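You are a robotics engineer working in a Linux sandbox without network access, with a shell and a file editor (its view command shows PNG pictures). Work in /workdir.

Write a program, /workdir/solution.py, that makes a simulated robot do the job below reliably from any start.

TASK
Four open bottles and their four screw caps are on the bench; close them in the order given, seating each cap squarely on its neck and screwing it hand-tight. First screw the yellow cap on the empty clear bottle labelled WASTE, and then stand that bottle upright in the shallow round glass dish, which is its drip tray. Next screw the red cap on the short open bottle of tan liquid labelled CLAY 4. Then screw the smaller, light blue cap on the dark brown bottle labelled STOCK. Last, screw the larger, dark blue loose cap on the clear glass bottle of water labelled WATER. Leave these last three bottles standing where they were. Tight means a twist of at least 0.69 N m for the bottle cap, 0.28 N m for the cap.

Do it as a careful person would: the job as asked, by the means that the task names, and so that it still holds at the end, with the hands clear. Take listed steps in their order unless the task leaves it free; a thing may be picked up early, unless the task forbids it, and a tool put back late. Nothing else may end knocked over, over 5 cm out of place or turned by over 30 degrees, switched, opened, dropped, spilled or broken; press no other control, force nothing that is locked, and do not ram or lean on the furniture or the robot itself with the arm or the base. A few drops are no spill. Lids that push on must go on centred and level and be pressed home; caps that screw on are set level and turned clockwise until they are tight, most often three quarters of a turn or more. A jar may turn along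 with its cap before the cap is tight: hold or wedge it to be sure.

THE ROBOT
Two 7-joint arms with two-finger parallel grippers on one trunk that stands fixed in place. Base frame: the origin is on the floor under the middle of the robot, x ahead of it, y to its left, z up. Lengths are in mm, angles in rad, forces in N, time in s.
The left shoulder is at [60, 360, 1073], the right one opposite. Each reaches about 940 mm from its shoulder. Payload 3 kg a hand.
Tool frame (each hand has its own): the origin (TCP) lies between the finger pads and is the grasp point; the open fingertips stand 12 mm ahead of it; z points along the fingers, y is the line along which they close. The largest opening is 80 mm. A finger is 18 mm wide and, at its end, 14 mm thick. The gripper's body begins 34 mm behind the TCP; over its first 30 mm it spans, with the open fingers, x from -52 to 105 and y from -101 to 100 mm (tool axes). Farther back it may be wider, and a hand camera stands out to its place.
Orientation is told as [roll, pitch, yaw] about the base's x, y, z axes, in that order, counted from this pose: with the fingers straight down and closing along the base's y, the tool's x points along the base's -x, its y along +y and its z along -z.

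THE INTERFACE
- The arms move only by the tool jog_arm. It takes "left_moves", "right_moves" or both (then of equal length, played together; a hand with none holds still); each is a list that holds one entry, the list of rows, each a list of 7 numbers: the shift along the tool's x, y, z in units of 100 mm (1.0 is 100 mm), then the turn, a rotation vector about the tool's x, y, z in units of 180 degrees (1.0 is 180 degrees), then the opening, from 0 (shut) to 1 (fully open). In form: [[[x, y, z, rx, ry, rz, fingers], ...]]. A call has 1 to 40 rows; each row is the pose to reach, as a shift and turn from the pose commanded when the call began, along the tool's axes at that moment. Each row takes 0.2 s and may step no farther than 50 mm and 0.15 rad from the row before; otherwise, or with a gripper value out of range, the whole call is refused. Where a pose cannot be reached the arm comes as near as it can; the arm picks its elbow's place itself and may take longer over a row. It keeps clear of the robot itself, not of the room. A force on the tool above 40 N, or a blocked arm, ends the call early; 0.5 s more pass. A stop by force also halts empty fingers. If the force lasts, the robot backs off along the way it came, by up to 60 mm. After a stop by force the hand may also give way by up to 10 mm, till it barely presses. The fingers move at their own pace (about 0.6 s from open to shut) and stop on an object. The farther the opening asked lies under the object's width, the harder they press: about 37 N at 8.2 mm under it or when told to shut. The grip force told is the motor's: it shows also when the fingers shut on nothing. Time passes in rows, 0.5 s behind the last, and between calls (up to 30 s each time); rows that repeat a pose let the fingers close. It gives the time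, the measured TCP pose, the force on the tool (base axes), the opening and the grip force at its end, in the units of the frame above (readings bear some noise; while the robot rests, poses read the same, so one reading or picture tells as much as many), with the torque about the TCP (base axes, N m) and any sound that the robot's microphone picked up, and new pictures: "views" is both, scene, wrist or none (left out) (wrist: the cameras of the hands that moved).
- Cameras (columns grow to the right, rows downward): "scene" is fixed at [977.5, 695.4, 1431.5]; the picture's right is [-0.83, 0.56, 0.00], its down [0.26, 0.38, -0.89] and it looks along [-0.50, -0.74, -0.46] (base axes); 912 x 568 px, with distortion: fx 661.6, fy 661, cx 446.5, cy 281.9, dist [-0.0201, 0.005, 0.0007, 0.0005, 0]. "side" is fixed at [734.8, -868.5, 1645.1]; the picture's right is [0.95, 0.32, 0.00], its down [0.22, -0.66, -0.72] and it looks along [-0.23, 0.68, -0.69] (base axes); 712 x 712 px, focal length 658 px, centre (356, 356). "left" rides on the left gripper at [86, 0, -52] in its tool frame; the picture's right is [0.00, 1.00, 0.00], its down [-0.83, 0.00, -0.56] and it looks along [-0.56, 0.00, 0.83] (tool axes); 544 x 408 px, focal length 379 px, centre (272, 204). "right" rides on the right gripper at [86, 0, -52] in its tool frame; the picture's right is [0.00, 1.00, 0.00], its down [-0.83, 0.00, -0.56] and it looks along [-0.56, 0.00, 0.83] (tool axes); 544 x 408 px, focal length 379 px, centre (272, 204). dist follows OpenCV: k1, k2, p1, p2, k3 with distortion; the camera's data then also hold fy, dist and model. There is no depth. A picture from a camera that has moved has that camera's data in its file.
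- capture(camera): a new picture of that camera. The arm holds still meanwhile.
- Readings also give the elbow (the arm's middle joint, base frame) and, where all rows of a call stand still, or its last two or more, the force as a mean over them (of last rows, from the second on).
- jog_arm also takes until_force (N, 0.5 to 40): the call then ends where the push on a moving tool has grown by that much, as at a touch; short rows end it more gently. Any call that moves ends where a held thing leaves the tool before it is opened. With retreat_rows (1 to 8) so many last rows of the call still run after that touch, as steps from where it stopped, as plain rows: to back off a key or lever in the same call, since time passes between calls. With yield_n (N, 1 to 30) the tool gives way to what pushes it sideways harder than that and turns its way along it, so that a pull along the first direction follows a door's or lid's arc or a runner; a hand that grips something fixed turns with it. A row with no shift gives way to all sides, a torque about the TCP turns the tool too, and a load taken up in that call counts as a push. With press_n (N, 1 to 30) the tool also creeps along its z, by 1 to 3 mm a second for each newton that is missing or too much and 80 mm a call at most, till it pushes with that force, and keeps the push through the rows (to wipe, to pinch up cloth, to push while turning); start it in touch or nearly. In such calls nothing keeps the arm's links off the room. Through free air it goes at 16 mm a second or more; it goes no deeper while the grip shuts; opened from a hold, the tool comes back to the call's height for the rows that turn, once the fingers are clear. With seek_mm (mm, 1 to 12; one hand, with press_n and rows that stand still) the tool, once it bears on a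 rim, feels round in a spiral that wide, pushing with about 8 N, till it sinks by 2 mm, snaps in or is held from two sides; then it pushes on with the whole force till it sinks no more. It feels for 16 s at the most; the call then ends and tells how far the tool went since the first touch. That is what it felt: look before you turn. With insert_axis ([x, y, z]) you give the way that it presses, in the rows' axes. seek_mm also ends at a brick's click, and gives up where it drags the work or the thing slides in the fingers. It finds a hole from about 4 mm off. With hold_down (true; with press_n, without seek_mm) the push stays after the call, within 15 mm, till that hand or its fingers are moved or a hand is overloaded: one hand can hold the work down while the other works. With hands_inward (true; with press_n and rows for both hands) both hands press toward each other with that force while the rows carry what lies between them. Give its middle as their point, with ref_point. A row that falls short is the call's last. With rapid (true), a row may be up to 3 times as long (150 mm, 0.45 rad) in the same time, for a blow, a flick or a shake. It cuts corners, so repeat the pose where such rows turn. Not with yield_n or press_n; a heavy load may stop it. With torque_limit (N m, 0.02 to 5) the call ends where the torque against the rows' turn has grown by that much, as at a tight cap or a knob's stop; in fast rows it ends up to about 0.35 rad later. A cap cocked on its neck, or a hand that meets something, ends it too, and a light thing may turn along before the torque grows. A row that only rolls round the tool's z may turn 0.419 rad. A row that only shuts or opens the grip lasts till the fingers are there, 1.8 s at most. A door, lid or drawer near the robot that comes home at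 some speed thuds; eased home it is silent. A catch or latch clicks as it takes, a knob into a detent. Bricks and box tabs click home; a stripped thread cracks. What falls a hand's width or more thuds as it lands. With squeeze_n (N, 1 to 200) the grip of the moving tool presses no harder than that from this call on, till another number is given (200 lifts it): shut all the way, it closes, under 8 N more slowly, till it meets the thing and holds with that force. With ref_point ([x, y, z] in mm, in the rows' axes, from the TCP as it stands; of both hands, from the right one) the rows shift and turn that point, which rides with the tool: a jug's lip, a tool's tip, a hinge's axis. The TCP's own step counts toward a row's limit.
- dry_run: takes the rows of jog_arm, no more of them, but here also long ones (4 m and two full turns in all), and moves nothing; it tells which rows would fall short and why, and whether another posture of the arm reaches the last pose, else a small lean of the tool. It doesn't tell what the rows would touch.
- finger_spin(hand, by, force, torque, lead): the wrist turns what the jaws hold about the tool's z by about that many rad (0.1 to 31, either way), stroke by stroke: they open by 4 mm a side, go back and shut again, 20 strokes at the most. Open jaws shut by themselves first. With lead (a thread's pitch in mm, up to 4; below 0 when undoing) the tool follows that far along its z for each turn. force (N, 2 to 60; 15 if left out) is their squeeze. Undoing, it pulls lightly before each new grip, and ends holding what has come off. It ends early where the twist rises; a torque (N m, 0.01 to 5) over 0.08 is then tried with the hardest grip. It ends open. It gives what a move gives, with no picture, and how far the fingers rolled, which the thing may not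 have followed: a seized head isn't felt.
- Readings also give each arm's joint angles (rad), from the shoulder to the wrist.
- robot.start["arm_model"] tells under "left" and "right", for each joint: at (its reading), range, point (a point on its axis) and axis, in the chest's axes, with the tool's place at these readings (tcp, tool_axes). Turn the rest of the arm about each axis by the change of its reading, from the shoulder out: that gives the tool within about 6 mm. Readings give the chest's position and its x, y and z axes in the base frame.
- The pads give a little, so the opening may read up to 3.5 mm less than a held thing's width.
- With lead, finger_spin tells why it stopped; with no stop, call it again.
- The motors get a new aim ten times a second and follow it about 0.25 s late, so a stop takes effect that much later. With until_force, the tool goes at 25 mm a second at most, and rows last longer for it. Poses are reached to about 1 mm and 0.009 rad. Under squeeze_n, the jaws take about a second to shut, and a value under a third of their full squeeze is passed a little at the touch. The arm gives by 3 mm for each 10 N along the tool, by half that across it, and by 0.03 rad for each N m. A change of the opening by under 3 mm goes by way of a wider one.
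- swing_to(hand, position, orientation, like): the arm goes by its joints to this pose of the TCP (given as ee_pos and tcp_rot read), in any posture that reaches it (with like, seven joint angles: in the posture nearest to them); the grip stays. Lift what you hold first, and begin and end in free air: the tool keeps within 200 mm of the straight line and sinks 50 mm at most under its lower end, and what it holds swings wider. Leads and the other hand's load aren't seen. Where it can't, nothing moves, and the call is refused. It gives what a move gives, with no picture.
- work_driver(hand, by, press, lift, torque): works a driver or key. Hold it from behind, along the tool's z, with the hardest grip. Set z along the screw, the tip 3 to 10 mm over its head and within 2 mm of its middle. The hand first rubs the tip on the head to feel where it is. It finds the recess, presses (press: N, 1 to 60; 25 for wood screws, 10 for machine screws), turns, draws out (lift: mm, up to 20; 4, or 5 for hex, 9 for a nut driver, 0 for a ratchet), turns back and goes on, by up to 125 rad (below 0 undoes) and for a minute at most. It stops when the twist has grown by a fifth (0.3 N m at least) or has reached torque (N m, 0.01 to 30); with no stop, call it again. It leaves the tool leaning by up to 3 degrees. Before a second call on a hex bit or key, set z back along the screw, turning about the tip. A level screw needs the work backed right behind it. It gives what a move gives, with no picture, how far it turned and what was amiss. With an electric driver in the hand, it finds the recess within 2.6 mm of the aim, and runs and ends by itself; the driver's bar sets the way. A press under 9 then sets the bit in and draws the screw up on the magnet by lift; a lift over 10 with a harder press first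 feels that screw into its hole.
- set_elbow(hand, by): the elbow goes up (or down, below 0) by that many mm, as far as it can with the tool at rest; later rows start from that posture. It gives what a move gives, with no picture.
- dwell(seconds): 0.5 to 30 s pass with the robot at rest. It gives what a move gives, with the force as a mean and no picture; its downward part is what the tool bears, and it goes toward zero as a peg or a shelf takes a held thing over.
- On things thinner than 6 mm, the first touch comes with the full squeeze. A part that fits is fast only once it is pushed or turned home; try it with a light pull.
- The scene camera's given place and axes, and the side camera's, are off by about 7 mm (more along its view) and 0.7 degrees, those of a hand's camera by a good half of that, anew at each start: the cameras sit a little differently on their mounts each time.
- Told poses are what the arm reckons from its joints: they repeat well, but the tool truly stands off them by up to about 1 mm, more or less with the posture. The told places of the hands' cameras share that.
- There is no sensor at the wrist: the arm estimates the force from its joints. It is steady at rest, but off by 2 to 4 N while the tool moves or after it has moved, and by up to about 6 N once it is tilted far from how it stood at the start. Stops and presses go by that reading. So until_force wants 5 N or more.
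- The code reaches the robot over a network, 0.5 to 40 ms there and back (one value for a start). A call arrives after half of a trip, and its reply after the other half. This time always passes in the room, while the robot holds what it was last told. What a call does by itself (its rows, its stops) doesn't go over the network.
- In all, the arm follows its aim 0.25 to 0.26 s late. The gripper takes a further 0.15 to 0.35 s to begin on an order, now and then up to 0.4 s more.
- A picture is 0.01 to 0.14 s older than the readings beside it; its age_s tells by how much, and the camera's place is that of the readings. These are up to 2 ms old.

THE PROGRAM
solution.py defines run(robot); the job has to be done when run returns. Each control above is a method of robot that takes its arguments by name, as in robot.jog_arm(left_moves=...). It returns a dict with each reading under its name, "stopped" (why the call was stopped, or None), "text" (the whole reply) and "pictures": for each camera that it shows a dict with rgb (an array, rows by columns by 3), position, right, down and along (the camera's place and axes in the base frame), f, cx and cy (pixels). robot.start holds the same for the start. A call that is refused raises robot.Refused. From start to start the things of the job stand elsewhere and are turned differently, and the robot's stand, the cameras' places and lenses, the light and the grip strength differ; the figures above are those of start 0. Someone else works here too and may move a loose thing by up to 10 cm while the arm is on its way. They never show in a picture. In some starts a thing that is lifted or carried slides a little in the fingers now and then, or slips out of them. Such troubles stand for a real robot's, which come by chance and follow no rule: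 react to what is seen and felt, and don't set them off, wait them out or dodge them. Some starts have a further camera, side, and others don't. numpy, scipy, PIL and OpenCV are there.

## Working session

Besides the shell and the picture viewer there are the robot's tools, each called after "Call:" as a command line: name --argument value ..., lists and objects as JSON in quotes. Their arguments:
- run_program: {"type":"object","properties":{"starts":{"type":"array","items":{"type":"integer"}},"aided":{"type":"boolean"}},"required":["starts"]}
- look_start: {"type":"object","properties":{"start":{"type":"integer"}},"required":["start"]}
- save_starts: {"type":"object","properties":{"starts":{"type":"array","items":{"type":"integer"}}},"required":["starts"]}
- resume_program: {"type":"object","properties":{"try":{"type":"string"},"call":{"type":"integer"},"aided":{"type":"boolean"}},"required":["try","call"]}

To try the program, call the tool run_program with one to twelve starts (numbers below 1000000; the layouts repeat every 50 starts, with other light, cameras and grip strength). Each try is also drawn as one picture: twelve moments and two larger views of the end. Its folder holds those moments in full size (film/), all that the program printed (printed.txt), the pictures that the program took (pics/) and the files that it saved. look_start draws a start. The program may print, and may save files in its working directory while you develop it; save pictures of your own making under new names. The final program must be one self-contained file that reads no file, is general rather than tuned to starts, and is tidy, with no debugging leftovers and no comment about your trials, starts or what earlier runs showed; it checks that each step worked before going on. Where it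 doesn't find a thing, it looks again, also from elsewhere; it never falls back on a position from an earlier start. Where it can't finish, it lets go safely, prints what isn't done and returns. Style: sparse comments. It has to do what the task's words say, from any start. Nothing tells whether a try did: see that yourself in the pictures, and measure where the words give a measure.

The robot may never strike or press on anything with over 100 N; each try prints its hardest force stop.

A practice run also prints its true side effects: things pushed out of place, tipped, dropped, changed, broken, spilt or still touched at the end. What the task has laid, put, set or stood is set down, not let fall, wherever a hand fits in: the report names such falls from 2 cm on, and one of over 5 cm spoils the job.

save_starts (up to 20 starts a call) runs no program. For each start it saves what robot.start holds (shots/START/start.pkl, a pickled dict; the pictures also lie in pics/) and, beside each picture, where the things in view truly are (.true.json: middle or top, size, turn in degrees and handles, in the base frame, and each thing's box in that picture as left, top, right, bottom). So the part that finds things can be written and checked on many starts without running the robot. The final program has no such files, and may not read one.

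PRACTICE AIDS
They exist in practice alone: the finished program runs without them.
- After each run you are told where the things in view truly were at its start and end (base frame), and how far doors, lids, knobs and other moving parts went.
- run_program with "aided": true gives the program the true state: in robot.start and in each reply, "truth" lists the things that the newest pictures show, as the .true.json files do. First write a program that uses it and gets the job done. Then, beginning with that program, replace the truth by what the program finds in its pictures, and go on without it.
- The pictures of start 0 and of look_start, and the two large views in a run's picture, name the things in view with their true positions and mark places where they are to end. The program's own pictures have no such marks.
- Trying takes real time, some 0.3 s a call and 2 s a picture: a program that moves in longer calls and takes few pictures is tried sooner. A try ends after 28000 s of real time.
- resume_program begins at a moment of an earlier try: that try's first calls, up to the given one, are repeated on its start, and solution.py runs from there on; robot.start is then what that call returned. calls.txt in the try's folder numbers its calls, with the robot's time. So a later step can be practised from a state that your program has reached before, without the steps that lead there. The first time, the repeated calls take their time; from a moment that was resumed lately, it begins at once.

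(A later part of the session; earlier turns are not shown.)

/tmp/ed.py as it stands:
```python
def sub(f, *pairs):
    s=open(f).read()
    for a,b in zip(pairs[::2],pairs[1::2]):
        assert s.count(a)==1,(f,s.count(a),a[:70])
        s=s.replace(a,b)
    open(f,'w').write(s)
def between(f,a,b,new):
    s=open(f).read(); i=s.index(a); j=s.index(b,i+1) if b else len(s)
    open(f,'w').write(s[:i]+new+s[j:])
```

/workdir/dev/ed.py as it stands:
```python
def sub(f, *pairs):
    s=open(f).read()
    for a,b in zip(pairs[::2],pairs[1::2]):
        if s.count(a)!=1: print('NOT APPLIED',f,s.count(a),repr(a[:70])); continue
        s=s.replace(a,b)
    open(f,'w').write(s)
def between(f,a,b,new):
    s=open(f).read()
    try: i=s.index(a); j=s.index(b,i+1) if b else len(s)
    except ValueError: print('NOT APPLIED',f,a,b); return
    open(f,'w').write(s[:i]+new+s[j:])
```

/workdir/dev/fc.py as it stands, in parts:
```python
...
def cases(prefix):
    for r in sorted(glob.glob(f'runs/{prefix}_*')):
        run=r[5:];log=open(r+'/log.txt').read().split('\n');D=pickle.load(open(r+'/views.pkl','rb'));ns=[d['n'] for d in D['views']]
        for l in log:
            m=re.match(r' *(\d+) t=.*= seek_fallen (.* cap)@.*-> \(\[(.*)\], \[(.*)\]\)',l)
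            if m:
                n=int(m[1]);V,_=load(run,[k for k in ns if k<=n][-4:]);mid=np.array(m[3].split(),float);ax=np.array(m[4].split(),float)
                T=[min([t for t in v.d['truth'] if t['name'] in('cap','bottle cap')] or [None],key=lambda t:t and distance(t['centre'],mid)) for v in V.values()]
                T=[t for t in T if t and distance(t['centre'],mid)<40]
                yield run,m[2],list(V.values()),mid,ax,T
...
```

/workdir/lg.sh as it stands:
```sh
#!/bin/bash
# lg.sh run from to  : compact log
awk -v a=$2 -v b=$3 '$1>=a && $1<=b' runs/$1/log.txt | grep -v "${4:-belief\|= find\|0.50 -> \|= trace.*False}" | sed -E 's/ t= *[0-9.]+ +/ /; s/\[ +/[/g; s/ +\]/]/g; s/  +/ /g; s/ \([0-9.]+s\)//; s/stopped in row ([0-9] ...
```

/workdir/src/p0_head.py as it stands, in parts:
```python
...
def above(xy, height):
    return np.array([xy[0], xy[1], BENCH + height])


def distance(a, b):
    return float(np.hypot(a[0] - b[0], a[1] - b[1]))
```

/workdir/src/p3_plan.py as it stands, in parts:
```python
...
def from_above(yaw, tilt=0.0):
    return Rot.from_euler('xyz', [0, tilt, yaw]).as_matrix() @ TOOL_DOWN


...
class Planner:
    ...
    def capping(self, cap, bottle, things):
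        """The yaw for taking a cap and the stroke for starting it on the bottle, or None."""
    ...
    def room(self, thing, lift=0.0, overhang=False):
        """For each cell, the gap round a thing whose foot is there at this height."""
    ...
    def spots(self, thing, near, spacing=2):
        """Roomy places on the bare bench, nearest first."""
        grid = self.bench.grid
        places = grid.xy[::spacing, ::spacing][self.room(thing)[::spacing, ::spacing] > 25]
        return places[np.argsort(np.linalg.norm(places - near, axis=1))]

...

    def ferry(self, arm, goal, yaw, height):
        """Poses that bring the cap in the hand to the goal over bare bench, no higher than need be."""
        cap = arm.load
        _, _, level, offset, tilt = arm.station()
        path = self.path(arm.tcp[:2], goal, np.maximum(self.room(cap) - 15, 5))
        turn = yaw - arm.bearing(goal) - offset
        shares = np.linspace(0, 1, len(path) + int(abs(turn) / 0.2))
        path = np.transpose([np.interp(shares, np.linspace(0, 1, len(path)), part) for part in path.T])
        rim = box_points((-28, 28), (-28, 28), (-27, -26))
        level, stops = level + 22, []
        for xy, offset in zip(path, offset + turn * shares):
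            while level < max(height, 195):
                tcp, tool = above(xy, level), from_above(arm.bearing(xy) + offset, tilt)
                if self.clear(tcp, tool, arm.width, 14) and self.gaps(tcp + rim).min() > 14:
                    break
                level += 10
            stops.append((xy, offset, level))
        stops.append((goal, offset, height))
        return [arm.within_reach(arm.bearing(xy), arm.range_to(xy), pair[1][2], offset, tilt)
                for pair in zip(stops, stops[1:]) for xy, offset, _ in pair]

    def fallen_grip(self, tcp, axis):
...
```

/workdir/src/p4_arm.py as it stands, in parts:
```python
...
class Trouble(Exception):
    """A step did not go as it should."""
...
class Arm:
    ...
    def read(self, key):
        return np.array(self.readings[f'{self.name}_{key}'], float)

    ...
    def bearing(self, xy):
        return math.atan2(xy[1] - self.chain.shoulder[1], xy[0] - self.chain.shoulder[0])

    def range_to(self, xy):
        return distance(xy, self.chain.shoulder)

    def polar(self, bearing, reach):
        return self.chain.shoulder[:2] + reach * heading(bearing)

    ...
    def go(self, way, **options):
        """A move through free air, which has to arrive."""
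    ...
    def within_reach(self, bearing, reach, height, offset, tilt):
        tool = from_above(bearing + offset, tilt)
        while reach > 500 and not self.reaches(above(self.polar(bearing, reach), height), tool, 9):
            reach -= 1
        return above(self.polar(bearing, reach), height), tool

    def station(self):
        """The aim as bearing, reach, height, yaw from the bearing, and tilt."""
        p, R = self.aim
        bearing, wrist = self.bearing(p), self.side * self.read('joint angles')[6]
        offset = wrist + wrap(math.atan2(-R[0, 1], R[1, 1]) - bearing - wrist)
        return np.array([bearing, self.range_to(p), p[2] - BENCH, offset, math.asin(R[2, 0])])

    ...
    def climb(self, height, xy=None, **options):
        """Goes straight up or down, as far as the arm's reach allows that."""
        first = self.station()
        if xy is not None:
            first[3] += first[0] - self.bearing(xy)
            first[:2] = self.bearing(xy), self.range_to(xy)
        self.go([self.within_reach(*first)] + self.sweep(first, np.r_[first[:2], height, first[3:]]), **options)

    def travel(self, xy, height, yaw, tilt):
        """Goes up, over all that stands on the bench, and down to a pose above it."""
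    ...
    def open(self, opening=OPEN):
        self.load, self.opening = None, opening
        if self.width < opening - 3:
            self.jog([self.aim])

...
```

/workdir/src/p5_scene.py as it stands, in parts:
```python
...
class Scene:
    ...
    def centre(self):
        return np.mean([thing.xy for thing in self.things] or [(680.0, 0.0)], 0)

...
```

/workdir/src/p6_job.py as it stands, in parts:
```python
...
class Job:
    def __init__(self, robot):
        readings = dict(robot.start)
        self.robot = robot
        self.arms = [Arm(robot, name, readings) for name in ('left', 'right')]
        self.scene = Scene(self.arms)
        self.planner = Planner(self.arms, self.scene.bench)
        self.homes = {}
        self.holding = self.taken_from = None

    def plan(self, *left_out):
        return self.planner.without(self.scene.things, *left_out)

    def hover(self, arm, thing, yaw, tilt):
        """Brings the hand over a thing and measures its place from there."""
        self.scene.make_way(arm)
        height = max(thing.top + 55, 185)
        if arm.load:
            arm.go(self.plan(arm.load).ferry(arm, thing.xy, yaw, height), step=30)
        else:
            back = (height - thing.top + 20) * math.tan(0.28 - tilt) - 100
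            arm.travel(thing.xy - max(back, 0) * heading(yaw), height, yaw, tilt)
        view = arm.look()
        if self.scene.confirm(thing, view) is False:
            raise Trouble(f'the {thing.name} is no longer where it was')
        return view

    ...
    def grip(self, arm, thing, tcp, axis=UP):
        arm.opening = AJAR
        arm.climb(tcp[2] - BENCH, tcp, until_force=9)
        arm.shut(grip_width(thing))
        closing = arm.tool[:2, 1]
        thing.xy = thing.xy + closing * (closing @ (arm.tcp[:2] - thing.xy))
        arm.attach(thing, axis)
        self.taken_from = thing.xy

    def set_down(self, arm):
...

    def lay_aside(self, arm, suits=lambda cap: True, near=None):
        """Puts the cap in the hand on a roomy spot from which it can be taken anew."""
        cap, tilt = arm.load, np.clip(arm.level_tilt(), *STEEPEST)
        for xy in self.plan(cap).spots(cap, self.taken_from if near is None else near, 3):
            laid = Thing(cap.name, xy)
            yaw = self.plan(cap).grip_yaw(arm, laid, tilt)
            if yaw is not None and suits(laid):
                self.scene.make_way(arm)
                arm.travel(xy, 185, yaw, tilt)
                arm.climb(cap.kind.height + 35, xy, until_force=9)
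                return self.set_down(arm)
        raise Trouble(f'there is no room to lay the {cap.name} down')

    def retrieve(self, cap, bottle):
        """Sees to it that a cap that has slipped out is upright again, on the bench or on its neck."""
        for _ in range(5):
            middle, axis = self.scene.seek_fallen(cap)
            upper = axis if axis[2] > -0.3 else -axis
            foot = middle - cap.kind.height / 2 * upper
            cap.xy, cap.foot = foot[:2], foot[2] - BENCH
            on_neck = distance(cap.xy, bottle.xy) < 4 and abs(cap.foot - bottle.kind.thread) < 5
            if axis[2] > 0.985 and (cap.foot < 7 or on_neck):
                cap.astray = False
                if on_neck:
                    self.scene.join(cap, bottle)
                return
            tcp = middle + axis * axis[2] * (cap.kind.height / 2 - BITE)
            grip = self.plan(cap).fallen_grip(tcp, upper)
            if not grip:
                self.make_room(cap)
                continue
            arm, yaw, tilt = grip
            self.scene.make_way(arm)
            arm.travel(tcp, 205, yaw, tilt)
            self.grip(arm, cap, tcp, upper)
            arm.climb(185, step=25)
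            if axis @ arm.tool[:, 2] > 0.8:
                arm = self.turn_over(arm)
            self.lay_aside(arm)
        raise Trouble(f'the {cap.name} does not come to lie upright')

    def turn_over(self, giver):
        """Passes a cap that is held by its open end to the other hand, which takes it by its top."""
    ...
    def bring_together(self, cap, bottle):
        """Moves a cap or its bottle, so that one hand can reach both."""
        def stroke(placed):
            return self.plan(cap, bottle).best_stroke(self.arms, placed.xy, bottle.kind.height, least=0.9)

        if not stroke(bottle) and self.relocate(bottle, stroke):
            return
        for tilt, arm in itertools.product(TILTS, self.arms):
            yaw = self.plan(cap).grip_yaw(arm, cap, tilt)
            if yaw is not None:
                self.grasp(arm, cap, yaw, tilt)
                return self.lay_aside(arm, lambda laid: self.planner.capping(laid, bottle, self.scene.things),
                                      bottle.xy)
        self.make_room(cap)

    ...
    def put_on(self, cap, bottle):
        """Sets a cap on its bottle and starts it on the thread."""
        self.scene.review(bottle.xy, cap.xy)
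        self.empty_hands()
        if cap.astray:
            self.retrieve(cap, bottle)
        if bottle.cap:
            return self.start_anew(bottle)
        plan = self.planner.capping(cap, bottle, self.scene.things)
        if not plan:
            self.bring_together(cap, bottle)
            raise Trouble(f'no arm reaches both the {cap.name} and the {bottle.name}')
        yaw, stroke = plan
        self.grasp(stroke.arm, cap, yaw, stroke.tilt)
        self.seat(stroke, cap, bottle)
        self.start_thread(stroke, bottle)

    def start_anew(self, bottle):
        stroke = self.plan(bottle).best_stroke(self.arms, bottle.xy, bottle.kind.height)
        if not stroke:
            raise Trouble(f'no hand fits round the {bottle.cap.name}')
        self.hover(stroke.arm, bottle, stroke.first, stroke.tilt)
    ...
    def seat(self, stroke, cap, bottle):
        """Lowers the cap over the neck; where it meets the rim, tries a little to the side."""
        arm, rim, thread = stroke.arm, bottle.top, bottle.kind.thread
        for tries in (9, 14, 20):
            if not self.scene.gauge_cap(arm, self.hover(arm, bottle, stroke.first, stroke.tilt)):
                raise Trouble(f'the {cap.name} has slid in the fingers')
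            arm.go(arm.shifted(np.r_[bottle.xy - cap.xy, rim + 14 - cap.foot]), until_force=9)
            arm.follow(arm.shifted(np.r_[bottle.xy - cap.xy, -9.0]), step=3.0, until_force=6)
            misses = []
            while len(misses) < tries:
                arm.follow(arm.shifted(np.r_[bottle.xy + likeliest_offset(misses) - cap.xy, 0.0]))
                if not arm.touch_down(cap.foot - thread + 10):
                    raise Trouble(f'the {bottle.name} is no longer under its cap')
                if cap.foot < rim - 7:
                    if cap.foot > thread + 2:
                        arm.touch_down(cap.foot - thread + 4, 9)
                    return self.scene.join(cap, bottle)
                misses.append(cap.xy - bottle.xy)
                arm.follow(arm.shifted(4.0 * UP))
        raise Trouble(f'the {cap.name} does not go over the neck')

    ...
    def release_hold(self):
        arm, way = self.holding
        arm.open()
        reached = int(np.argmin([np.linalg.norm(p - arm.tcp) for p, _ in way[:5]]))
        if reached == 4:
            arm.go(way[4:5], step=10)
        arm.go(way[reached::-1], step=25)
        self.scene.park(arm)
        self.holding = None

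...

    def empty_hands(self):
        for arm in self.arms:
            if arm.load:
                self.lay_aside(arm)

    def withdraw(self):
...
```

```bash
cd /workdir && W=190 ./lg.sh 025_start226 134 150 | head -50; ls runs/025_start226 | grep view1[345] | tr '\n' ' '; python3 dev/lv.py 3 025_start226:$(ls runs/025_start226 | grep -o "view1\(3[5-9]\|4.\|5[0-2]\)" | cut -c5- | head -6 | paste -sd,)
```

```text
134 r 2 view p=[573.3 -160.6 1290.] r=[0.1 6.8 21.2] F=[0.6 0.2 0.7] M=[-0.11 -0.04 0.01] w=72.2 g=0.1 q3=0.4
134 >> empty_hands 
134 = capping red cap@[629.8 180.06]^0.0 -> (-0.31, Stroke(left tilt -10 36..-94)) 
134 >> grasp left red cap@[629.8 180.06]^0.0 -0.31 -0.17
134 >> hover left red cap@[629.8 180.06]^0.0 -0.31 -0.17
135 r 14 p=[340.2 -687. 1289.7] r=[-0.1 0.2 -49.5] F=[1.8 0.4 0.9] M=[-0.08 0.09 0.08] w=72.2 g=0.0 q3=-0.2
136 l 11 p=[630.8 179.8 1085.4] r=[0.3 -10.2 -17.5] F=[1.2 0.8 -1.4] M=[-0.11 0.09 -0.02] w=71.8 g=0.0 q3=0.3
137 l 2 view p=[630.8 180. 1085.3] r=[0.2 -10.2 -17.5] F=[1.5 1. -2.8] M=[-0.18 0.15 -0.02] w=71.8 g=0.0 q3=0.3
137 = confirm red cap@[629.8 180.06]^0.0 view137 -> True red cap@[629.13 179.7]^0.0
137 >> grip left red cap@[629.13 179.7]^0.0 [629.13 179.7 924.]
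138 l 4 uf9 p=[631. 180.1 924.] r=[0.2 -10.2 -17.5] F=[1.1 -0.2 -1.2] M=[0.06 0.1 -0.02] w=71.8 g=0.1 q3=0.3
139 l 1 uf9 p=[629.1 179.6 923.9] r=[-0.3 -10.2 -17.9] F=[2.5 1.2 -2.] M=[-0.1 0.27 0.04] w=71.8 g=0.0 q3=0.3
140 l 1 p=[629.1 179.6 924.1] r=[-0.2 -10.2 -17.9] F=[1.8 1.4 -2.3] M=[-0.18 0.02 -0.07] w=53.6 g=42.8 q3=0.3
140 >> seat Stroke(left tilt -10 36..-94) red cap@[629.1 179.6]^0.0 CLAY 4 bottle@[775.58 34.99]^0.0
140 >> hover left CLAY 4 bottle@[775.58 34.99]^0.0 0.62 -0.17
141 l 13 p=[775.4 34.6 1084.] r=[0.2 -9.8 35.2] F=[1.5 -0.8 -3.6] M=[0.03 -0.05 0.07] w=52.4 g=42.7 q3=0.1
142 l 2 view p=[774.9 34.3 1084.9] r=[0.1 -9.9 35.2] F=[2.4 0.6 -2.8] M=[-0.06 0.18 -0.03] w=52.4 g=42.9 q3=0.1
142 = confirm CLAY 4 bottle@[775.58 34.99]^0.0 view142 -> True CLAY 4 bottle@[776.26 37.17]^0.0
142 = gauge_cap left view142 -> False 
142 !! TROUBLE seat Trouble('the red cap has slid in the fingers')
142 >> recover 
143 l 14 p=[479.1 455.6 1289.5] r=[-0.1 0. 12.2] F=[2.2 -0.2 -1.] M=[0.07 0.17 -0.05] w=0.0 g=31.1 q3=-0.1 ['heard: thud', 'stopped in row 14 (left hand): the held thing left the tool; the c
144 swi l 0 p=[474.2 476.4 1289.8] r=[-0.2 0. 15.7] F=[3.1 0.8 -1.6] M=[-0.07 0.12 -0.06] w=0.0 g=31.1 q3=-0.1 ['heard: thud']
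144 >> let_go right
144 >> put_on red cap@[471.32 453.81]^0.0 CLAY 4 bottle@[776.26 37.17]^0.0
144 >> review [776.26 37.17] [471.32 453.81]
144 >> overlook [697.91 -112.02] 0
145 r 14 p=[572.1 -160. 1290.9] r=[0.1 7. 21.3] F=[0.7 0.1 1.2] M=[-0.04 0.08 0.11] w=72.2 g=0.0 q3=0.4
146 r 2 view p=[572.4 -160.5 1290.8] r=[0.2 6.9 21.2] F=[0.8 0.1 1.2] M=[-0.02 0.06 0.07] w=72.2 g=0.0 q3=0.4
146 >> empty_hands 
146 >> retrieve red cap@[471.32 453.81]^0.0 CLAY 4 bottle@[777.14 36.3]^0.0
146 >> overlook [471.32 453.81]
147 r 14 p=[351. -676. 1290.7] r=[0.1 0. -47.3] F=[0.7 -0.3 0.7] M=[0. 0.02 0.1] w=72.2 g=0.0 q3=-0.2
148 l 3 p=[392.1 435.4 1290.] r=[0.3 6.7 12.9] F=[0.8 0.6 -1.5] M=[-0.09 -0.03 -0.03] w=0.0 g=31.3 q3=-0.0
149 l 2 view p=[392.2 435.4 1290.1] r=[0.2 6.9 12.9] F=[0.8 1.3 -1.8] M=[-0.13 0.01 -0.09] w=0.0 g=30.8 q3=-0.0
149 >> overlook [471.32 453.81] 1
150 l 9 p=[439.6 557.3 1240.4] r=[-0.2 7. -58.5] F=[0.8 0.1 -1.3] M=[-0.05 -0.02 -0.15] w=0.0 g=31.7 q3=-0.3
view132.png view134.png view137.png view142.png view146.png view149.png view151.png view153.png view156.png 
```

View /workdir/v/m.png

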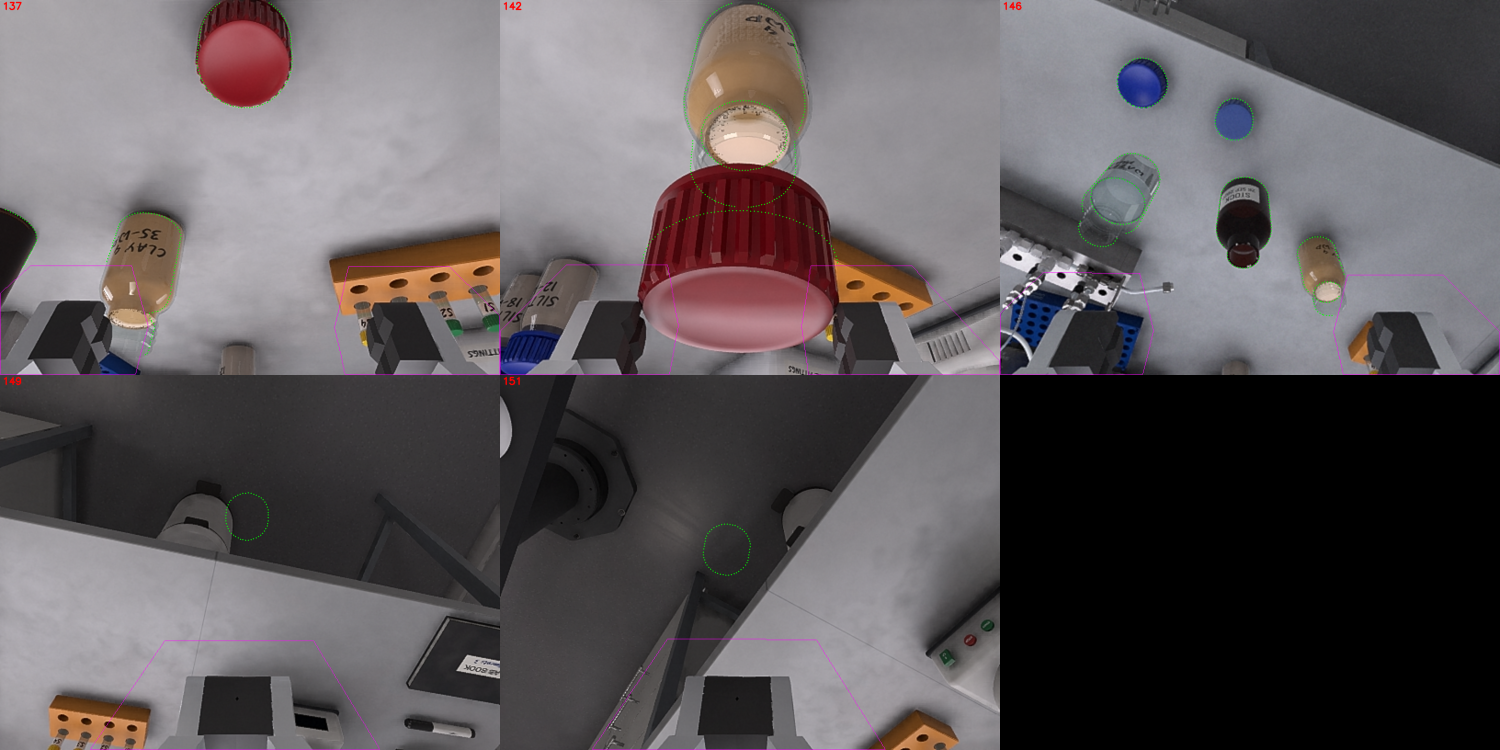

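```bash
cd /workdir && grep -H "TROUBLE" runs/01[1-9]*/log.txt runs/02*/log.txt | sed 's/runs.//; s/.log.txt:/ /; s/t=.*TROUBLE//; s/Trouble(//' | grep "slid\|slipped\|no longer\|come along" | cut -c1-100; echo; grep -H ">> turn_over" runs/*/log.txt | cut -c1-60; grep -H "= seek_fallen" runs/01[1-9]*/log.txt runs/02*/log.txt | sed 's/runs.//; s/.log.txt:/ /; s/t=.*= seek_fallen//' | cut -c1-150
```

```text
011_start14 269  hover 'the light blue cap slipped out of the fingers')
011_start14 284  hover 'the light blue cap is no longer where it was')
011_start14 296  hover 'the light blue cap is no longer where it was')
011_start14 308  hover 'the light blue cap is no longer where it was')
011_start14 321  hover 'the light blue cap is no longer where it was')
011_start14 334  hover 'the light blue cap is no longer where it was')
011_start17  48  hover 'the yellow cap slipped out of the fingers')
011_start18 116  carry 'the dish is no longer where it was')
011_start18 134  carry 'the dish is no longer where it was')
011_start18 153  carry 'the dish is no longer where it was')
011_start18 173  carry 'the dish is no longer where it was')
011_start18 189  carry 'the dish is no longer where it was')
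011_start18 207  carry 'the dish is no longer where it was')
011_start19 125  carry 'the WASTE bottle slipped out of the fingers')
011_start6 124  carry 'the WASTE bottle slipped out of the fingers')
014_start28  51  hover 'the WASTE bottle is no longer where it was')
014_start28  69  hover 'the WASTE bottle is no longer where it was')
014_start28  90  hover 'the WASTE bottle is no longer where it was')
014_start28 110  hover 'the WASTE bottle is no longer where it was')
014_start28 129  hover 'the WASTE bottle is no longer where it was')
014_start9 130  carry 'the WASTE bottle slipped out of the fingers')
014_start9 159  carry 'the dish is no longer where it was')
016_start56 265  hover 'the light blue cap slipped out of the fingers')
016_start56 394  carry 'the WATER bottle slipped out of the fingers')
017_start11 356  take_hold 'the WATER bottle is no longer where it was')
017_start11 378  take_hold 'the WATER bottle is no longer where it was')
017_start11 386  hover 'the WATER bottle is no longer where it was')
017_start11 392  hover 'the WATER bottle is no longer where it was')
017_start11 399  hover 'the WATER bottle is no longer where it was')
017_start11 404  hover 'the WATER bottle is no longer where it was')
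017_start29 347  seat 'the dark blue cap has slid in the fingers')
017_start29 394  take_hold 'the WATER bottle is no longer where it was')
017_start29 413  take_hold 'the WATER bottle is no longer where it was')
017_start8 267  hover 'the light blue cap slipped out of the fingers')
018_start68 145  carry 'the WASTE bottle slipped out of the fingers')
018_start73 128  carry 'the WASTE bottle slipped out of the fingers')
018_start73 146  carry 'the WASTE bottle slipped out of the fingers')
018_start77 316  hover 'the dark blue cap slipped out of the fingers')
019_start118 122  lift 'the WASTE bottle did not come along with the hand')
019_start65 373  lift 'the WATER bottle did not come along with the hand')
020_start165 157  seat 'the red cap has slid in the fingers')
022_start159  50  hover 'the yellow cap slipped out of the fingers')
022_start160 259  hover 'the light blue cap slipped out of the fingers')
022_start166 128  carry 'the WASTE bottle slipped out of the fingers')
023_start214 155  lift 'the WASTE bottle did not come along with the hand')
023_start214 195  hover 'the red cap slipped out of the fingers')
025_start200 378  lift 'the WATER bottle did not come along with the hand')
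025_start206 126  carry 'the WASTE bottle slipped out of the fingers')
025_start206 274  lift 'the CLAY 4 bottle did not come along with the hand')
025_start206 308  hover 'the light blue cap slipped out of the fingers')
025_start226 142  seat 'the red cap has slid in the fingers')
025_start227  49  hover 'the yellow cap slipped out of the fingers')

runs/013_start4/log.txt:156 t= 352.9 >> turn_over right
runs/013_start9/log.txt: 92 t= 205.5 >> turn_over left
012_start1  58  yellow cap@[610.02 362.23]^0.0 -> ([629.21 368.05 926.72], [ 0.73 -0.69 -0.  ]) 
012_start1  79  red cap@[785.22 199.84]^0.0 -> ([684.12 420.98 914.99], [-0.  0. -1.]) 
012_start1 101  light blue cap@[707.43  -0.65]^0.0 -> ([853.81  44.29 923.45], [-0.82 -0.57 -0.  ]) 
012_start1 124  dark blue cap@[ 744.76 -227.17]^0.0 -> ([ 761.85 -339.76  911.46], [-0. -0. -1.]) 
012_start24  58  yellow cap@[720.91  96.98]^0.0 -> ([725.16 104.88 914.17], [-0.   -0.09  1.  ]) 
012_start24 121  light blue cap@[738.46 -38.29]^0.0 -> ([817.84 -42.86 913.5 ], [0.04 0.   1.  ]) 
012_start24 142  dark blue cap@[ 762.73 -195.76]^0.0 -> ([ 790.93 -102.13  916.34], [0.03 0.11 0.99]) 
012_start3 106  red cap@[633.31 324.18]^0.0 -> ([630.   310.15 926.83], [-0.64 -0.77  0.01]) 
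012_start3 178  dark blue cap@[ 752.88 -157.07]^0.0 -> ([819.8   90.69 911.86], [-0.01  0.01 -1.  ]) 
012_start4 105  red cap@[632.62 365.65]^0.0 -> ([621.87 357.97 927.23], [-0.57 -0.82  0.01]) 
012_start4 127  light blue cap@[743.18   5.3 ]^0.0 -> ([784.19 -28.23 909.67], [-0.02 -0.03 -1.  ]) 
012_start4 150  dark blue cap@[ 776.42 -124.4 ]^0.0 -> ([ 769.64 -308.26  911.84], [-0. -0. -1.]) 
012_start5  60  yellow cap@[609.59 361.67]^0.0 -> ([673.78 340.1  912.41], [-0.01  0.01 -1.  ]) 
012_start5 163  light blue cap@[642.07 -41.19]^0.0 -> ([620.86 -50.79 913.94], [0.03 0.   1.  ]) 
012_start5 186  dark blue cap@[ 667.47 -372.43]^0.0 -> ([ 829.13 -542.67  928.66], [-0.55 -0.2   0.81]) 
012_start7  58  yellow cap@[581.13 324.75]^0.0 -> ([647.38 267.7  911.82], [-0.01 -0.   -1.  ]) 
012_start7  82  red cap@[669.06 115.2 ]^0.0 -> ([837.48 409.43 915.76], [ 0. -0.  1.]) 
012_start7 105  light blue cap@[746.16 -24.12]^0.0 -> ([ 837.95 -129.45  912.04], [-0.04  0.   -1.  ]) 
012_start7 127  dark blue cap@[ 697.44 -100.37]^0.0 -> ([709.15 -82.98 927.57], [-0.08  1.    0.02]) 
013_start1 103  red cap@[768.46 202.81]^0.0 -> ([749.05 222.7  927.54], [ 0.66 -0.75  0.  ]) 
013_start1 237  dark blue cap@[ 654.62 -229.11]^0.0 -> ([ 665.28 -225.6   913.  ], [0. 0. 1.]) 
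013_start25  59  yellow cap@[649.57 196.25]^0.0 -> ([735.1  177.92 913.  ], [ 0. -0. -1.]) 
013_start25  84  red cap@[797.09 152.18]^0.0 -> ([816.4  329.4  926.65], [-0.17  0.99  0.  ]) 
013_start25 119  light blue cap@[741.78 -30.96]^0.0 -> ([ 742.13  -27.63 1042.34], [0.04 0.25 0.97]) 
013_start25 145  light blue cap@[651.   -39.46]^0.0 -> ([650.94 -38.65 913.  ], [ 0. -0.  1.]) 
013_start25 222  dark blue cap@[ 655.94 -208.5 ]^0.0 -> ([ 686.57 -204.56  913.  ], [0. 0. 1.]) 
013_start26  60  yellow cap@[633.19  55.48]^0.0 -> ([806.04 261.44 913.  ], [ 0.  0. -1.]) 
013_start26  85  red cap@[761.37  66.19]^0.0 -> ([689.57 209.7  915.5 ], [ 0. -0.  1.]) 
013_start26 118  light blue cap@[ 729.25 -105.12]^0.0 -> ([ 728.74 -104.66 1033.4 ], [0. 0. 1.]) 
013_start26 155  dark blue cap@[ 676.53 -269.08]^0.0 -> ([ 686.95 -257.2   929.78], [-0.72  0.2   0.66]) 
013_start26 179  dark blue cap@[ 650.62 -250.73]^0.0 -> ([ 651.28 -251.56  913.  ], [ 0. -0.  1.]) 
013_start4  63  yellow cap@[658.2  176.14]^0.0 -> ([ 658.19  176.05 1034.  ], [ 0. -0.  1.]) 
013_start4  97  red cap@[810.12 229.11]^0.0 -> ([791.1  416.44 915.5 ], [-0. -0. -1.]) 
013_start4 124  light blue cap@[694.37 -56.9 ]^0.0 -> ([701.81 -60.48 913.  ], [ 0. -0.  1.]) 
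013_start4 151  dark blue cap@[ 740.59 -125.78]^0.0 -> ([ 694.06 -259.15  913.  ], [-0. -0. -1.]) 
013_start4 187  dark blue cap@[ 620.32 -160.21]^0.0 -> ([ 620.71 -160.16  913.  ], [ 0. -0.  1.]) 
013_start7  61  yellow cap@[695.75 248.84]^0.0 -> ([723.13 242.77 913.  ], [ 0. -0.  1.]) 
013_start7  85  red cap@[653.5  140.17]^0.0 -> ([639.68 149.88 915.5 ], [0. 0. 1.]) 
013_start7 116  light blue cap@[729.58  -3.45]^0.0 -> ([ 735.96   -2.26 1040.25], [-0.46 -0.25 -0.85]) 
013_start7 140  light blue cap@[ 558.51 -131.82]^0.0 -> ([ 563.16 -130.37  913.  ], [ 0. -0.  1.]) 
013_start7 183  dark blue cap@[ 655.77 -206.31]^0.0 -> ([ 655.67 -206.83  913.  ], [ 0. -0.  1.]) 
013_start9  61  yellow cap@[633.7   42.38]^0.0 -> ([622.92  70.71 913.  ], [ 0. -0.  1.]) 
013_start9  87  red cap@[658.98 249.47]^0.0 -> ([586.2  248.73 915.5 ], [ 0.  0. -1.]) 
013_start9 121  red cap@[560.07 200.1 ]^0.0 -> ([559.43 200.18 915.5 ], [ 0. -0.  1.]) 
013_start9 158  light blue cap@[ 708.4  -134.95]^0.0 -> ([ 707.77 -135.25 1033.4 ], [0. 0. 1.]) 
013_start9 195  dark blue cap@[ 705.5  -340.41]^0.0 -> ([ 723.28 -348.89  913.  ], [-0.  0. -1.]) 
016_start56 290  light blue cap@[684.02 -89.9 ]^0.0 -> ([681.32 -94.93 913.  ], [ 0. -0.  1.]) 
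017_start8 286  light blue cap@[602.38  57.81]^0.0 -> ([580.7 -40.7 913. ], [ 0. -0.  1.]) 
018_start65  89  yellow cap@[638.05 -11.71]^136.4 -> ([ 641.    -10.65 1034.  ], [0. 0. 1.]) 
018_start71 253  light blue cap@[ 708.13 -129.78]^120.3 -> ([ 706.47 -130.16 1033.4 ], [ 0. -0.  1.]) 
018_start71 353  dark blue cap@[ 715.76 -258.05]^123.3 -> ([ 716.22 -258.09 1034.  ], [ 0. -0.  1.]) 
018_start73 335  light blue cap@[726.08 -78.14]^134.7 -> ([ 726.61  -80.14 1033.4 ], [0. 0. 1.]) 
018_start77 337  dark blue cap@[ 606.99 -212.22]^0.0 -> ([ 570.77 -229.8   913.  ], [ 0. -0.  1.]) 
022_start159  73  yellow cap@[691.44 217.56]^0.0 -> ([653.71 294.91 913.  ], [ 0. -0.  1.]) 
022_start160 276  light blue cap@[452.68 445.78]^0.0 -> ([453.77 400.99 913.  ], [0. 0. 1.]) 
023_start214 214  red cap@[718.2  142.22]^0.0 -> ([711.36 146.1  915.5 ], [ 0. -0.  1.]) 
025_start206 332  light blue cap@[683.35 -89.95]^0.0 -> ([675.83 -89.92 913.  ], [ 0. -0.  1.]) 
025_start227  69  yellow cap@[667.92 230.6 ]^0.0 -> ([651.5  306.93 913.  ], [ 0. -0.  1.]) 
```

```bash
cd /workdir && python3 - <<'E'
exec(open('dev/ed.py').read())
sub('src/p3_plan.py','def ferry(self, arm, goal, yaw, height):','def ferry(self, arm, goal, height, yaw, tilt):',
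'''        _, _, level, offset, tilt = arm.station()
        path = self.path(arm.tcp[:2], goal, np.maximum(self.room(cap) - 15, 5))
        turn = yaw - arm.bearing(goal) - offset
        shares = np.linspace(0, 1, len(path) + int(abs(turn) / 0.2))
''','''        level, *angles = arm.station()[2:]
        path = self.path(arm.tcp[:2], goal, np.maximum(self.room(cap) - 15, 5))
        turn = np.array([yaw - arm.bearing(goal), tilt]) - angles
        shares = np.linspace(0, 1, len(path) + int(np.abs(turn).sum() / 0.2))
''',
'''        for xy, offset in zip(path, offset + turn * shares):
            while level < max(height, 195):
                tcp, tool = above(xy, level), from_above(arm.bearing(xy) + offset, tilt)
''','''        for xy, (offset, lean) in zip(path, angles + np.outer(shares, turn)):
            while level < max(height, 195):
                tcp, tool = above(xy, level), from_above(arm.bearing(xy) + offset, lean)
''',
'''            stops.append((xy, offset, level))
        stops.append((goal, offset, height))
        return [arm.within_reach(arm.bearing(xy), arm.range_to(xy), pair[1][2], offset, tilt)
                for pair in zip(stops, stops[1:]) for xy, offset, _ in pair]
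''','''            stops.append((level, xy, offset, lean))
        stops.append((height, *stops[-1][1:]))
        return [arm.within_reach(arm.bearing(xy), arm.range_to(xy), pair[1][0], offset, lean)
                for pair in zip(stops, stops[1:]) for _, xy, offset, lean in pair]
''')
sub('src/p6_job.py','self.holding = self.taken_from = None','self.holding = None',
'ferry(arm, thing.xy, yaw, height)','ferry(arm, thing.xy, height, yaw, tilt)',
'        self.taken_from = thing.xy\n','',
'def lay_aside(self, arm, suits=lambda cap: True, near=None):','def lay_aside(self, arm, near, suits=lambda laid: True):',
'spots(cap, self.taken_from if near is None else near, 3)','spots(cap, near, 3)',
'''                arm.travel(xy, 185, yaw, tilt)
                arm.climb(cap.kind.height + 35, xy, until_force=9)
''','''                arm.go(self.plan(cap).ferry(arm, xy, 185, yaw, tilt), step=30)
                arm.climb(cap.kind.height + 35, xy, step=12)
''',
'''                arm = self.turn_over(arm)
            self.lay_aside(arm)
''','''                arm = self.turn_over(arm)
            self.lay_aside(arm, middle[:2])
''',
'''                return self.lay_aside(arm, lambda laid: self.planner.capping(laid, bottle, self.scene.things),
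                                      bottle.xy)
''','''                return self.lay_aside(arm, bottle.xy, lambda laid: self.capping(laid, bottle))
''',
'''    def hover(self, arm''','''    def capping(self, cap, bottle):
        return self.planner.capping(cap, bottle, self.scene.things)

    def hover(self, arm''',
'plan = self.planner.capping(cap, bottle, self.scene.things)','plan = self.capping(cap, bottle)',
'''        self.seat(stroke, cap, bottle)
''','''        try:
            self.seat(stroke, cap, bottle)
        except Trouble:
            # The bottle may have been moved, so the cap goes down well away from it.
            self.empty_hands(lambda laid: distance(laid.xy, bottle.xy) > 245)
            raise
''',
'''                raise Trouble(f'the {cap.name} has slid in the fingers')''','''                self.lay_aside(arm, bottle.xy)
                raise Trouble(f'the {cap.name} has slid in the fingers')''',
'''    def empty_hands(self):
        for arm in self.arms:
            if arm.load:
                self.lay_aside(arm)
''','''    def empty_hands(self, suits=lambda laid: True):
        for arm in self.arms:
            if arm.load:
                self.lay_aside(arm, arm.polar(arm.bearing(self.scene.centre()), 600), suits)
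''')
E
grep -n "ferry\|lay_aside\|taken_from" src/* dev/*.py | cut -c1-150; W=130 ./lg.sh 025_start215 150 230 | grep -A45 "turn_home CLAY" | cut -c1-110 | head -60
```

```text
src/p3_plan.py:289:    def ferry(self, arm, goal, height, yaw, tilt):
src/p6_job.py:51:            arm.go(self.plan(arm.load).ferry(arm, thing.xy, height, yaw, tilt), step=30)
src/p6_job.py:82:    def lay_aside(self, arm, near, suits=lambda laid: True):
src/p6_job.py:90:                arm.go(self.plan(cap).ferry(arm, xy, 185, yaw, tilt), step=30)
src/p6_job.py:120:            self.lay_aside(arm, middle[:2])
src/p6_job.py:170:                return self.lay_aside(arm, bottle.xy, lambda laid: self.capping(laid, bottle))
src/p6_job.py:215:                self.lay_aside(arm, bottle.xy)
src/p6_job.py:439:                self.lay_aside(arm, arm.polar(arm.bearing(self.scene.centre()), 600), suits)
dev/e5.py:12:        way = self.plan(cap).ferry(arm, bottle.xy, arm.bearing(bottle.xy) + 0.6, 195)
dev/e6.py:12:            arm.go(self.plan(cap).ferry(arm, *spot, rng.uniform(45, 90)), step=25)
dev/e6.py:16:            arm.go(self.plan(cap).ferry(arm, xy, arm.bearing(xy), 180), step=25)
dev/e7.py:20:            arm.go(self.plan(cap).ferry(arm, xy, arm.bearing(xy), 180), step=25)
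dev/ps.py:31:    def grasp(arm,t,yaw,tilt): arm.load=t;arm.tilt=tilt;job.taken_from=t.xy
171 >> turn_home CLAY 4 bottle@[742.15 91.16]^0.0 right Stroke(left tilt -10 -142..-182) 0.69
172 l 20 p=[742.9 91.4 1074.2] r=[0.1 -10. -141.4] F=[0.6 -1.7 1.9] M=[0.15 0.11 -0.01] w=71.5 g=0.0 q3=0.4 | 
173 l 2 uf9 p=[742.3 92. 1012.1] r=[0.1 -10. -141.3] F=[1.1 -1.5 -1.2] M=[0.1 0.17 0.14] w=71.5 g=0.1 q3=0.4 |
174 l 1 p=[742.4 91.9 1012.2] r=[0.1 -10. -141.2] F=[1.6 -1.8 -1.2] M=[0.11 0.16 0.11] w=55.7 g=43.1 q3=0.4 | 
175 l 4 p=[742.4 91.9 1012.2] r=[0.1 -10. -141.2] F=[1.1 -1.3 -1.] M=[0.11 0.18 0.16] w=55.7 g=43.1 q3=0.4 | o
176 l 12 {'torque_limit': 0.35} p=[742.9 91.3 1011.9] r=[0. -10. 178.6] F=[-0.4 0.6 -0.3] M=[0. -0.04 0.15] w=
177 l 1 p=[742.9 91.3 1012.] r=[0. -10. 178.6] F=[-0.1 0.4 -0.4] M=[-0.03 -0.06 0.15] w=71.8 g=0.0 q3=0.5 | ot
178 l 5 p=[743. 92.1 1011.8] r=[0. -9.9 -141.1] F=[1.1 0.1 -1.5] M=[-0.13 0.22 0.11] w=71.8 g=0.0 q3=0.4 | oth
179 l 1 p=[742.9 92.1 1011.6] r=[0. -10. -141.2] F=[0.9 -1.3 -0.6] M=[0.05 0.2 0.1] w=55.9 g=42.8 q3=0.4 | oth
180 l 4 p=[742.9 92.1 1011.6] r=[0. -10. -141.2] F=[1.1 -1.4 -0.9] M=[0.09 0.22 0.1] w=55.9 g=42.4 q3=0.4 | ot
181 l 12 {'torque_limit': 0.35} p=[743. 91.3 1011.3] r=[0. -10. 178.7] F=[-0.3 0.6 -0.5] M=[-0.12 -0.05 0.07] 
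182 l 1 p=[743. 91.3 1011.4] r=[0. -10. 178.7] F=[-0.4 0.2 -0.5] M=[-0.1 -0.08 0.04] w=72.0 g=0.0 q3=0.5 | oth
183 l 5 p=[742.4 92.1 1011.6] r=[-0.1 -9.9 -141.2] F=[0.4 0.2 -0.2] M=[-0.15 0.07 0.08] w=72.0 g=0.1 q3=0.4 | 
184 l 1 p=[742.4 91.9 1011.2] r=[-0.1 -9.9 -141.2] F=[0.7 -0.9 -0.5] M=[0.06 0.06 0.06] w=55.9 g=42.9 q3=0.4 |
185 l 4 p=[742.4 91.9 1011.2] r=[-0.1 -9.9 -141.2] F=[0.3 -0.3 -0.9] M=[-0.05 0.08 0.09] w=55.9 g=43.0 q3=0.4 
186 l 12 {'torque_limit': 0.35} p=[742.4 91.1 1010.8] r=[-0.2 -10. 178.8] F=[1.2 -1.1 -0.5] M=[0.07 0.17 0.15]
187 l 1 p=[742.4 91.1 1010.8] r=[-0.2 -10. 178.8] F=[1.3 -0.9 -0.4] M=[0.11 0.15 0.13] w=72.0 g=0.1 q3=0.5 | o
188 l 5 p=[743. 91.9 1011.2] r=[-0.1 -10.1 -141.2] F=[0.3 -0.7 -0.1] M=[0. 0.05 0.] w=72.0 g=0.0 q3=0.4 | othe
189 l 1 p=[743. 92. 1011.3] r=[-0.1 -10.1 -141.2] F=[0.2 -0.9 0.1] M=[-0.02 0.1 0.03] w=55.4 g=43.1 q3=0.4 | o
190 l 4 p=[743. 92. 1011.3] r=[-0.1 -10.1 -141.2] F=[0.1 -0.9 0.3] M=[-0.01 0.06 0.02] w=55.4 g=43.2 q3=0.4 | 
191 l 12 {'torque_limit': 0.35} p=[743.1 91.4 1010.7] r=[-0.1 -10.1 178.8] F=[0. -1.6 0.9] M=[0.05 0.07 0.05] 
192 l 1 p=[743.1 91.4 1010.8] r=[-0.1 -10.1 178.8] F=[-0.1 -2.2 0.6] M=[0.06 0.13 0.06] w=72.5 g=0.1 q3=0.5 | 
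193 l 5 p=[742.9 91.1 1010.] r=[-0.2 -9.9 -141.3] F=[1.1 -0.9 2.1] M=[0.22 0.17 0.03] w=72.5 g=0.0 q3=0.4 | ot
194 l 1 p=[742.8 91.4 1010.2] r=[-0.1 -9.9 -141.3] F=[0.6 -0.2 2.] M=[0.15 0.11 0.] w=54.7 g=42.6 q3=0.4 | oth
195 l 4 p=[742.8 91.4 1010.2] r=[-0.1 -9.9 -141.3] F=[0.4 -0.2 2.] M=[0.16 0.11 -0.02] w=54.7 g=43.6 q3=0.4 | 
196 l 12 {'torque_limit': 0.35} p=[742.8 91.1 1009.7] r=[-0.2 -9.9 178.8] F=[1.5 1.5 -0.6] M=[0.01 0.07 0.08] 
197 l 1 p=[742.8 91. 1009.7] r=[-0.2 -9.9 178.8] F=[1.9 -0.3 -0.5] M=[0.05 0.31 0.08] w=71.8 g=0.1 q3=0.5 | ot
198 l 5 p=[742.9 91.2 1010.1] r=[-0.2 -10. -141.3] F=[0.2 -1. -1.9] M=[0.03 0.2 0.12] w=71.8 g=0.0 q3=0.4 | ot
199 l 1 p=[742.9 91.5 1010.1] r=[-0.1 -10. -141.4] F=[0.2 -1.1 -3.] M=[0.05 0.21 0.03] w=54.0 g=42.5 q3=0.4 | 
200 l 4 p=[742.9 91.5 1010.1] r=[-0.1 -10. -141.4] F=[0.2 -1.1 -3.1] M=[0.08 0.22 0.03] w=54.0 g=43.3 q3=0.4 |
201 l 12 {'torque_limit': 0.35} p=[743. 91.4 1009.9] r=[-0.1 -10. -167.1] F=[1.1 -1.7 0.2] M=[0.19 0.15 -0.13]
202 l 3 p=[743. 91.1 1009.8] r=[-0.1 -10.1 -168.7] F=[-1.6 -0.3 0.3] M=[0.06 0.2 0.32] w=54.0 g=43.0 q3=0.5 | 
203 l 3 p=[743. 91.1 1009.8] r=[-0.1 -10.1 -171.2] F=[-1.6 1.1 -0.8] M=[-0.09 0.08 0.48] w=54.0 g=43.7 q3=0.5 
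204 l 3 p=[743. 91.1 1009.8] r=[-0.1 -10.1 -173.6] F=[-0.4 -0.7 -0.4] M=[0.17 0.07 0.49] w=54.0 g=43.1 q3=0.5 
205 l 3 p=[743.1 91. 1009.8] r=[-0.1 -10.1 -176.2] F=[-0.4 -1. -0.3] M=[0.11 0.09 0.67] w=54.0 g=42.9 q3=0.5 |
206 l 3 p=[743.1 91. 1009.7] r=[-0.1 -10.1 -178.6] F=[0. -1. -1.1] M=[0.07 0.25 0.66] w=54.0 g=42.4 q3=0.5 | o
207 l 1 p=[743.1 90.9 1009.7] r=[-0.1 -10.1 -179.6] F=[0.2 -0.7 -0.3] M=[0.05 0.14 0.08] w=72.0 g=0.1 q3=0.5 |
208 l 5 p=[743.9 92.2 1010.3] r=[-0.1 -10. -140.7] F=[1.9 -0.2 1.2] M=[0.07 0.17 0.08] w=72.0 g=0.0 q3=0.4 | o
209 l 1 p=[743.4 92.3 1009.9] r=[-0.1 -10. -140.7] F=[0.4 0.7 1.8] M=[-0.02 0.08 0.15] w=53.8 g=43.1 q3=0.4 | 
210 l 4 p=[743.4 92.3 1009.9] r=[-0.1 -10. -140.7] F=[0.7 0.9 1.7] M=[-0.04 0.11 0.12] w=53.8 g=42.9 q3=0.4 | 
211 l 3 p=[743.6 92. 1009.9] r=[-0.1 -10.1 -142.7] F=[-0.6 -0.7 -0.5] M=[0.03 0.1 0.7] w=53.5 g=42.7 q3=0.4 | 
212 l 3 p=[743.6 91.9 1009.8] r=[-0.1 -10.1 -145.3] F=[-0.1 -1.9 -0.7] M=[0.21 0.12 0.61] w=53.5 g=42.7 q3=0.4
213 l 3 p=[743.8 91.9 1009.8] r=[-0.1 -10.1 -147.2] F=[0.4 -0.8 -0.5] M=[-0.07 0.21 0.85] w=53.5 g=42.5 q3=0.4
214 l 3 p=[743.9 91.7 1009.8] r=[-0.2 -10.1 -150.2] F=[-0.8 0.5 -2.3] M=[-0.02 0.1 0.66] w=53.5 g=43.1 q3=0.4 
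215 l 3 p=[744. 91.9 1009.9] r=[0. -10.1 -153.3] F=[4.3 -1. -1.5] M=[-0.02 0.21 0.42] w=53.5 g=42.7 q3=0.4 | o
216 l 3 p=[744.2 91.6 1009.8] r=[0. -10.1 -155.5] F=[3.4 -1.8 1.] M=[0.09 0.1 0.5] w=53.5 g=43.0 q3=0.4 | othe
```

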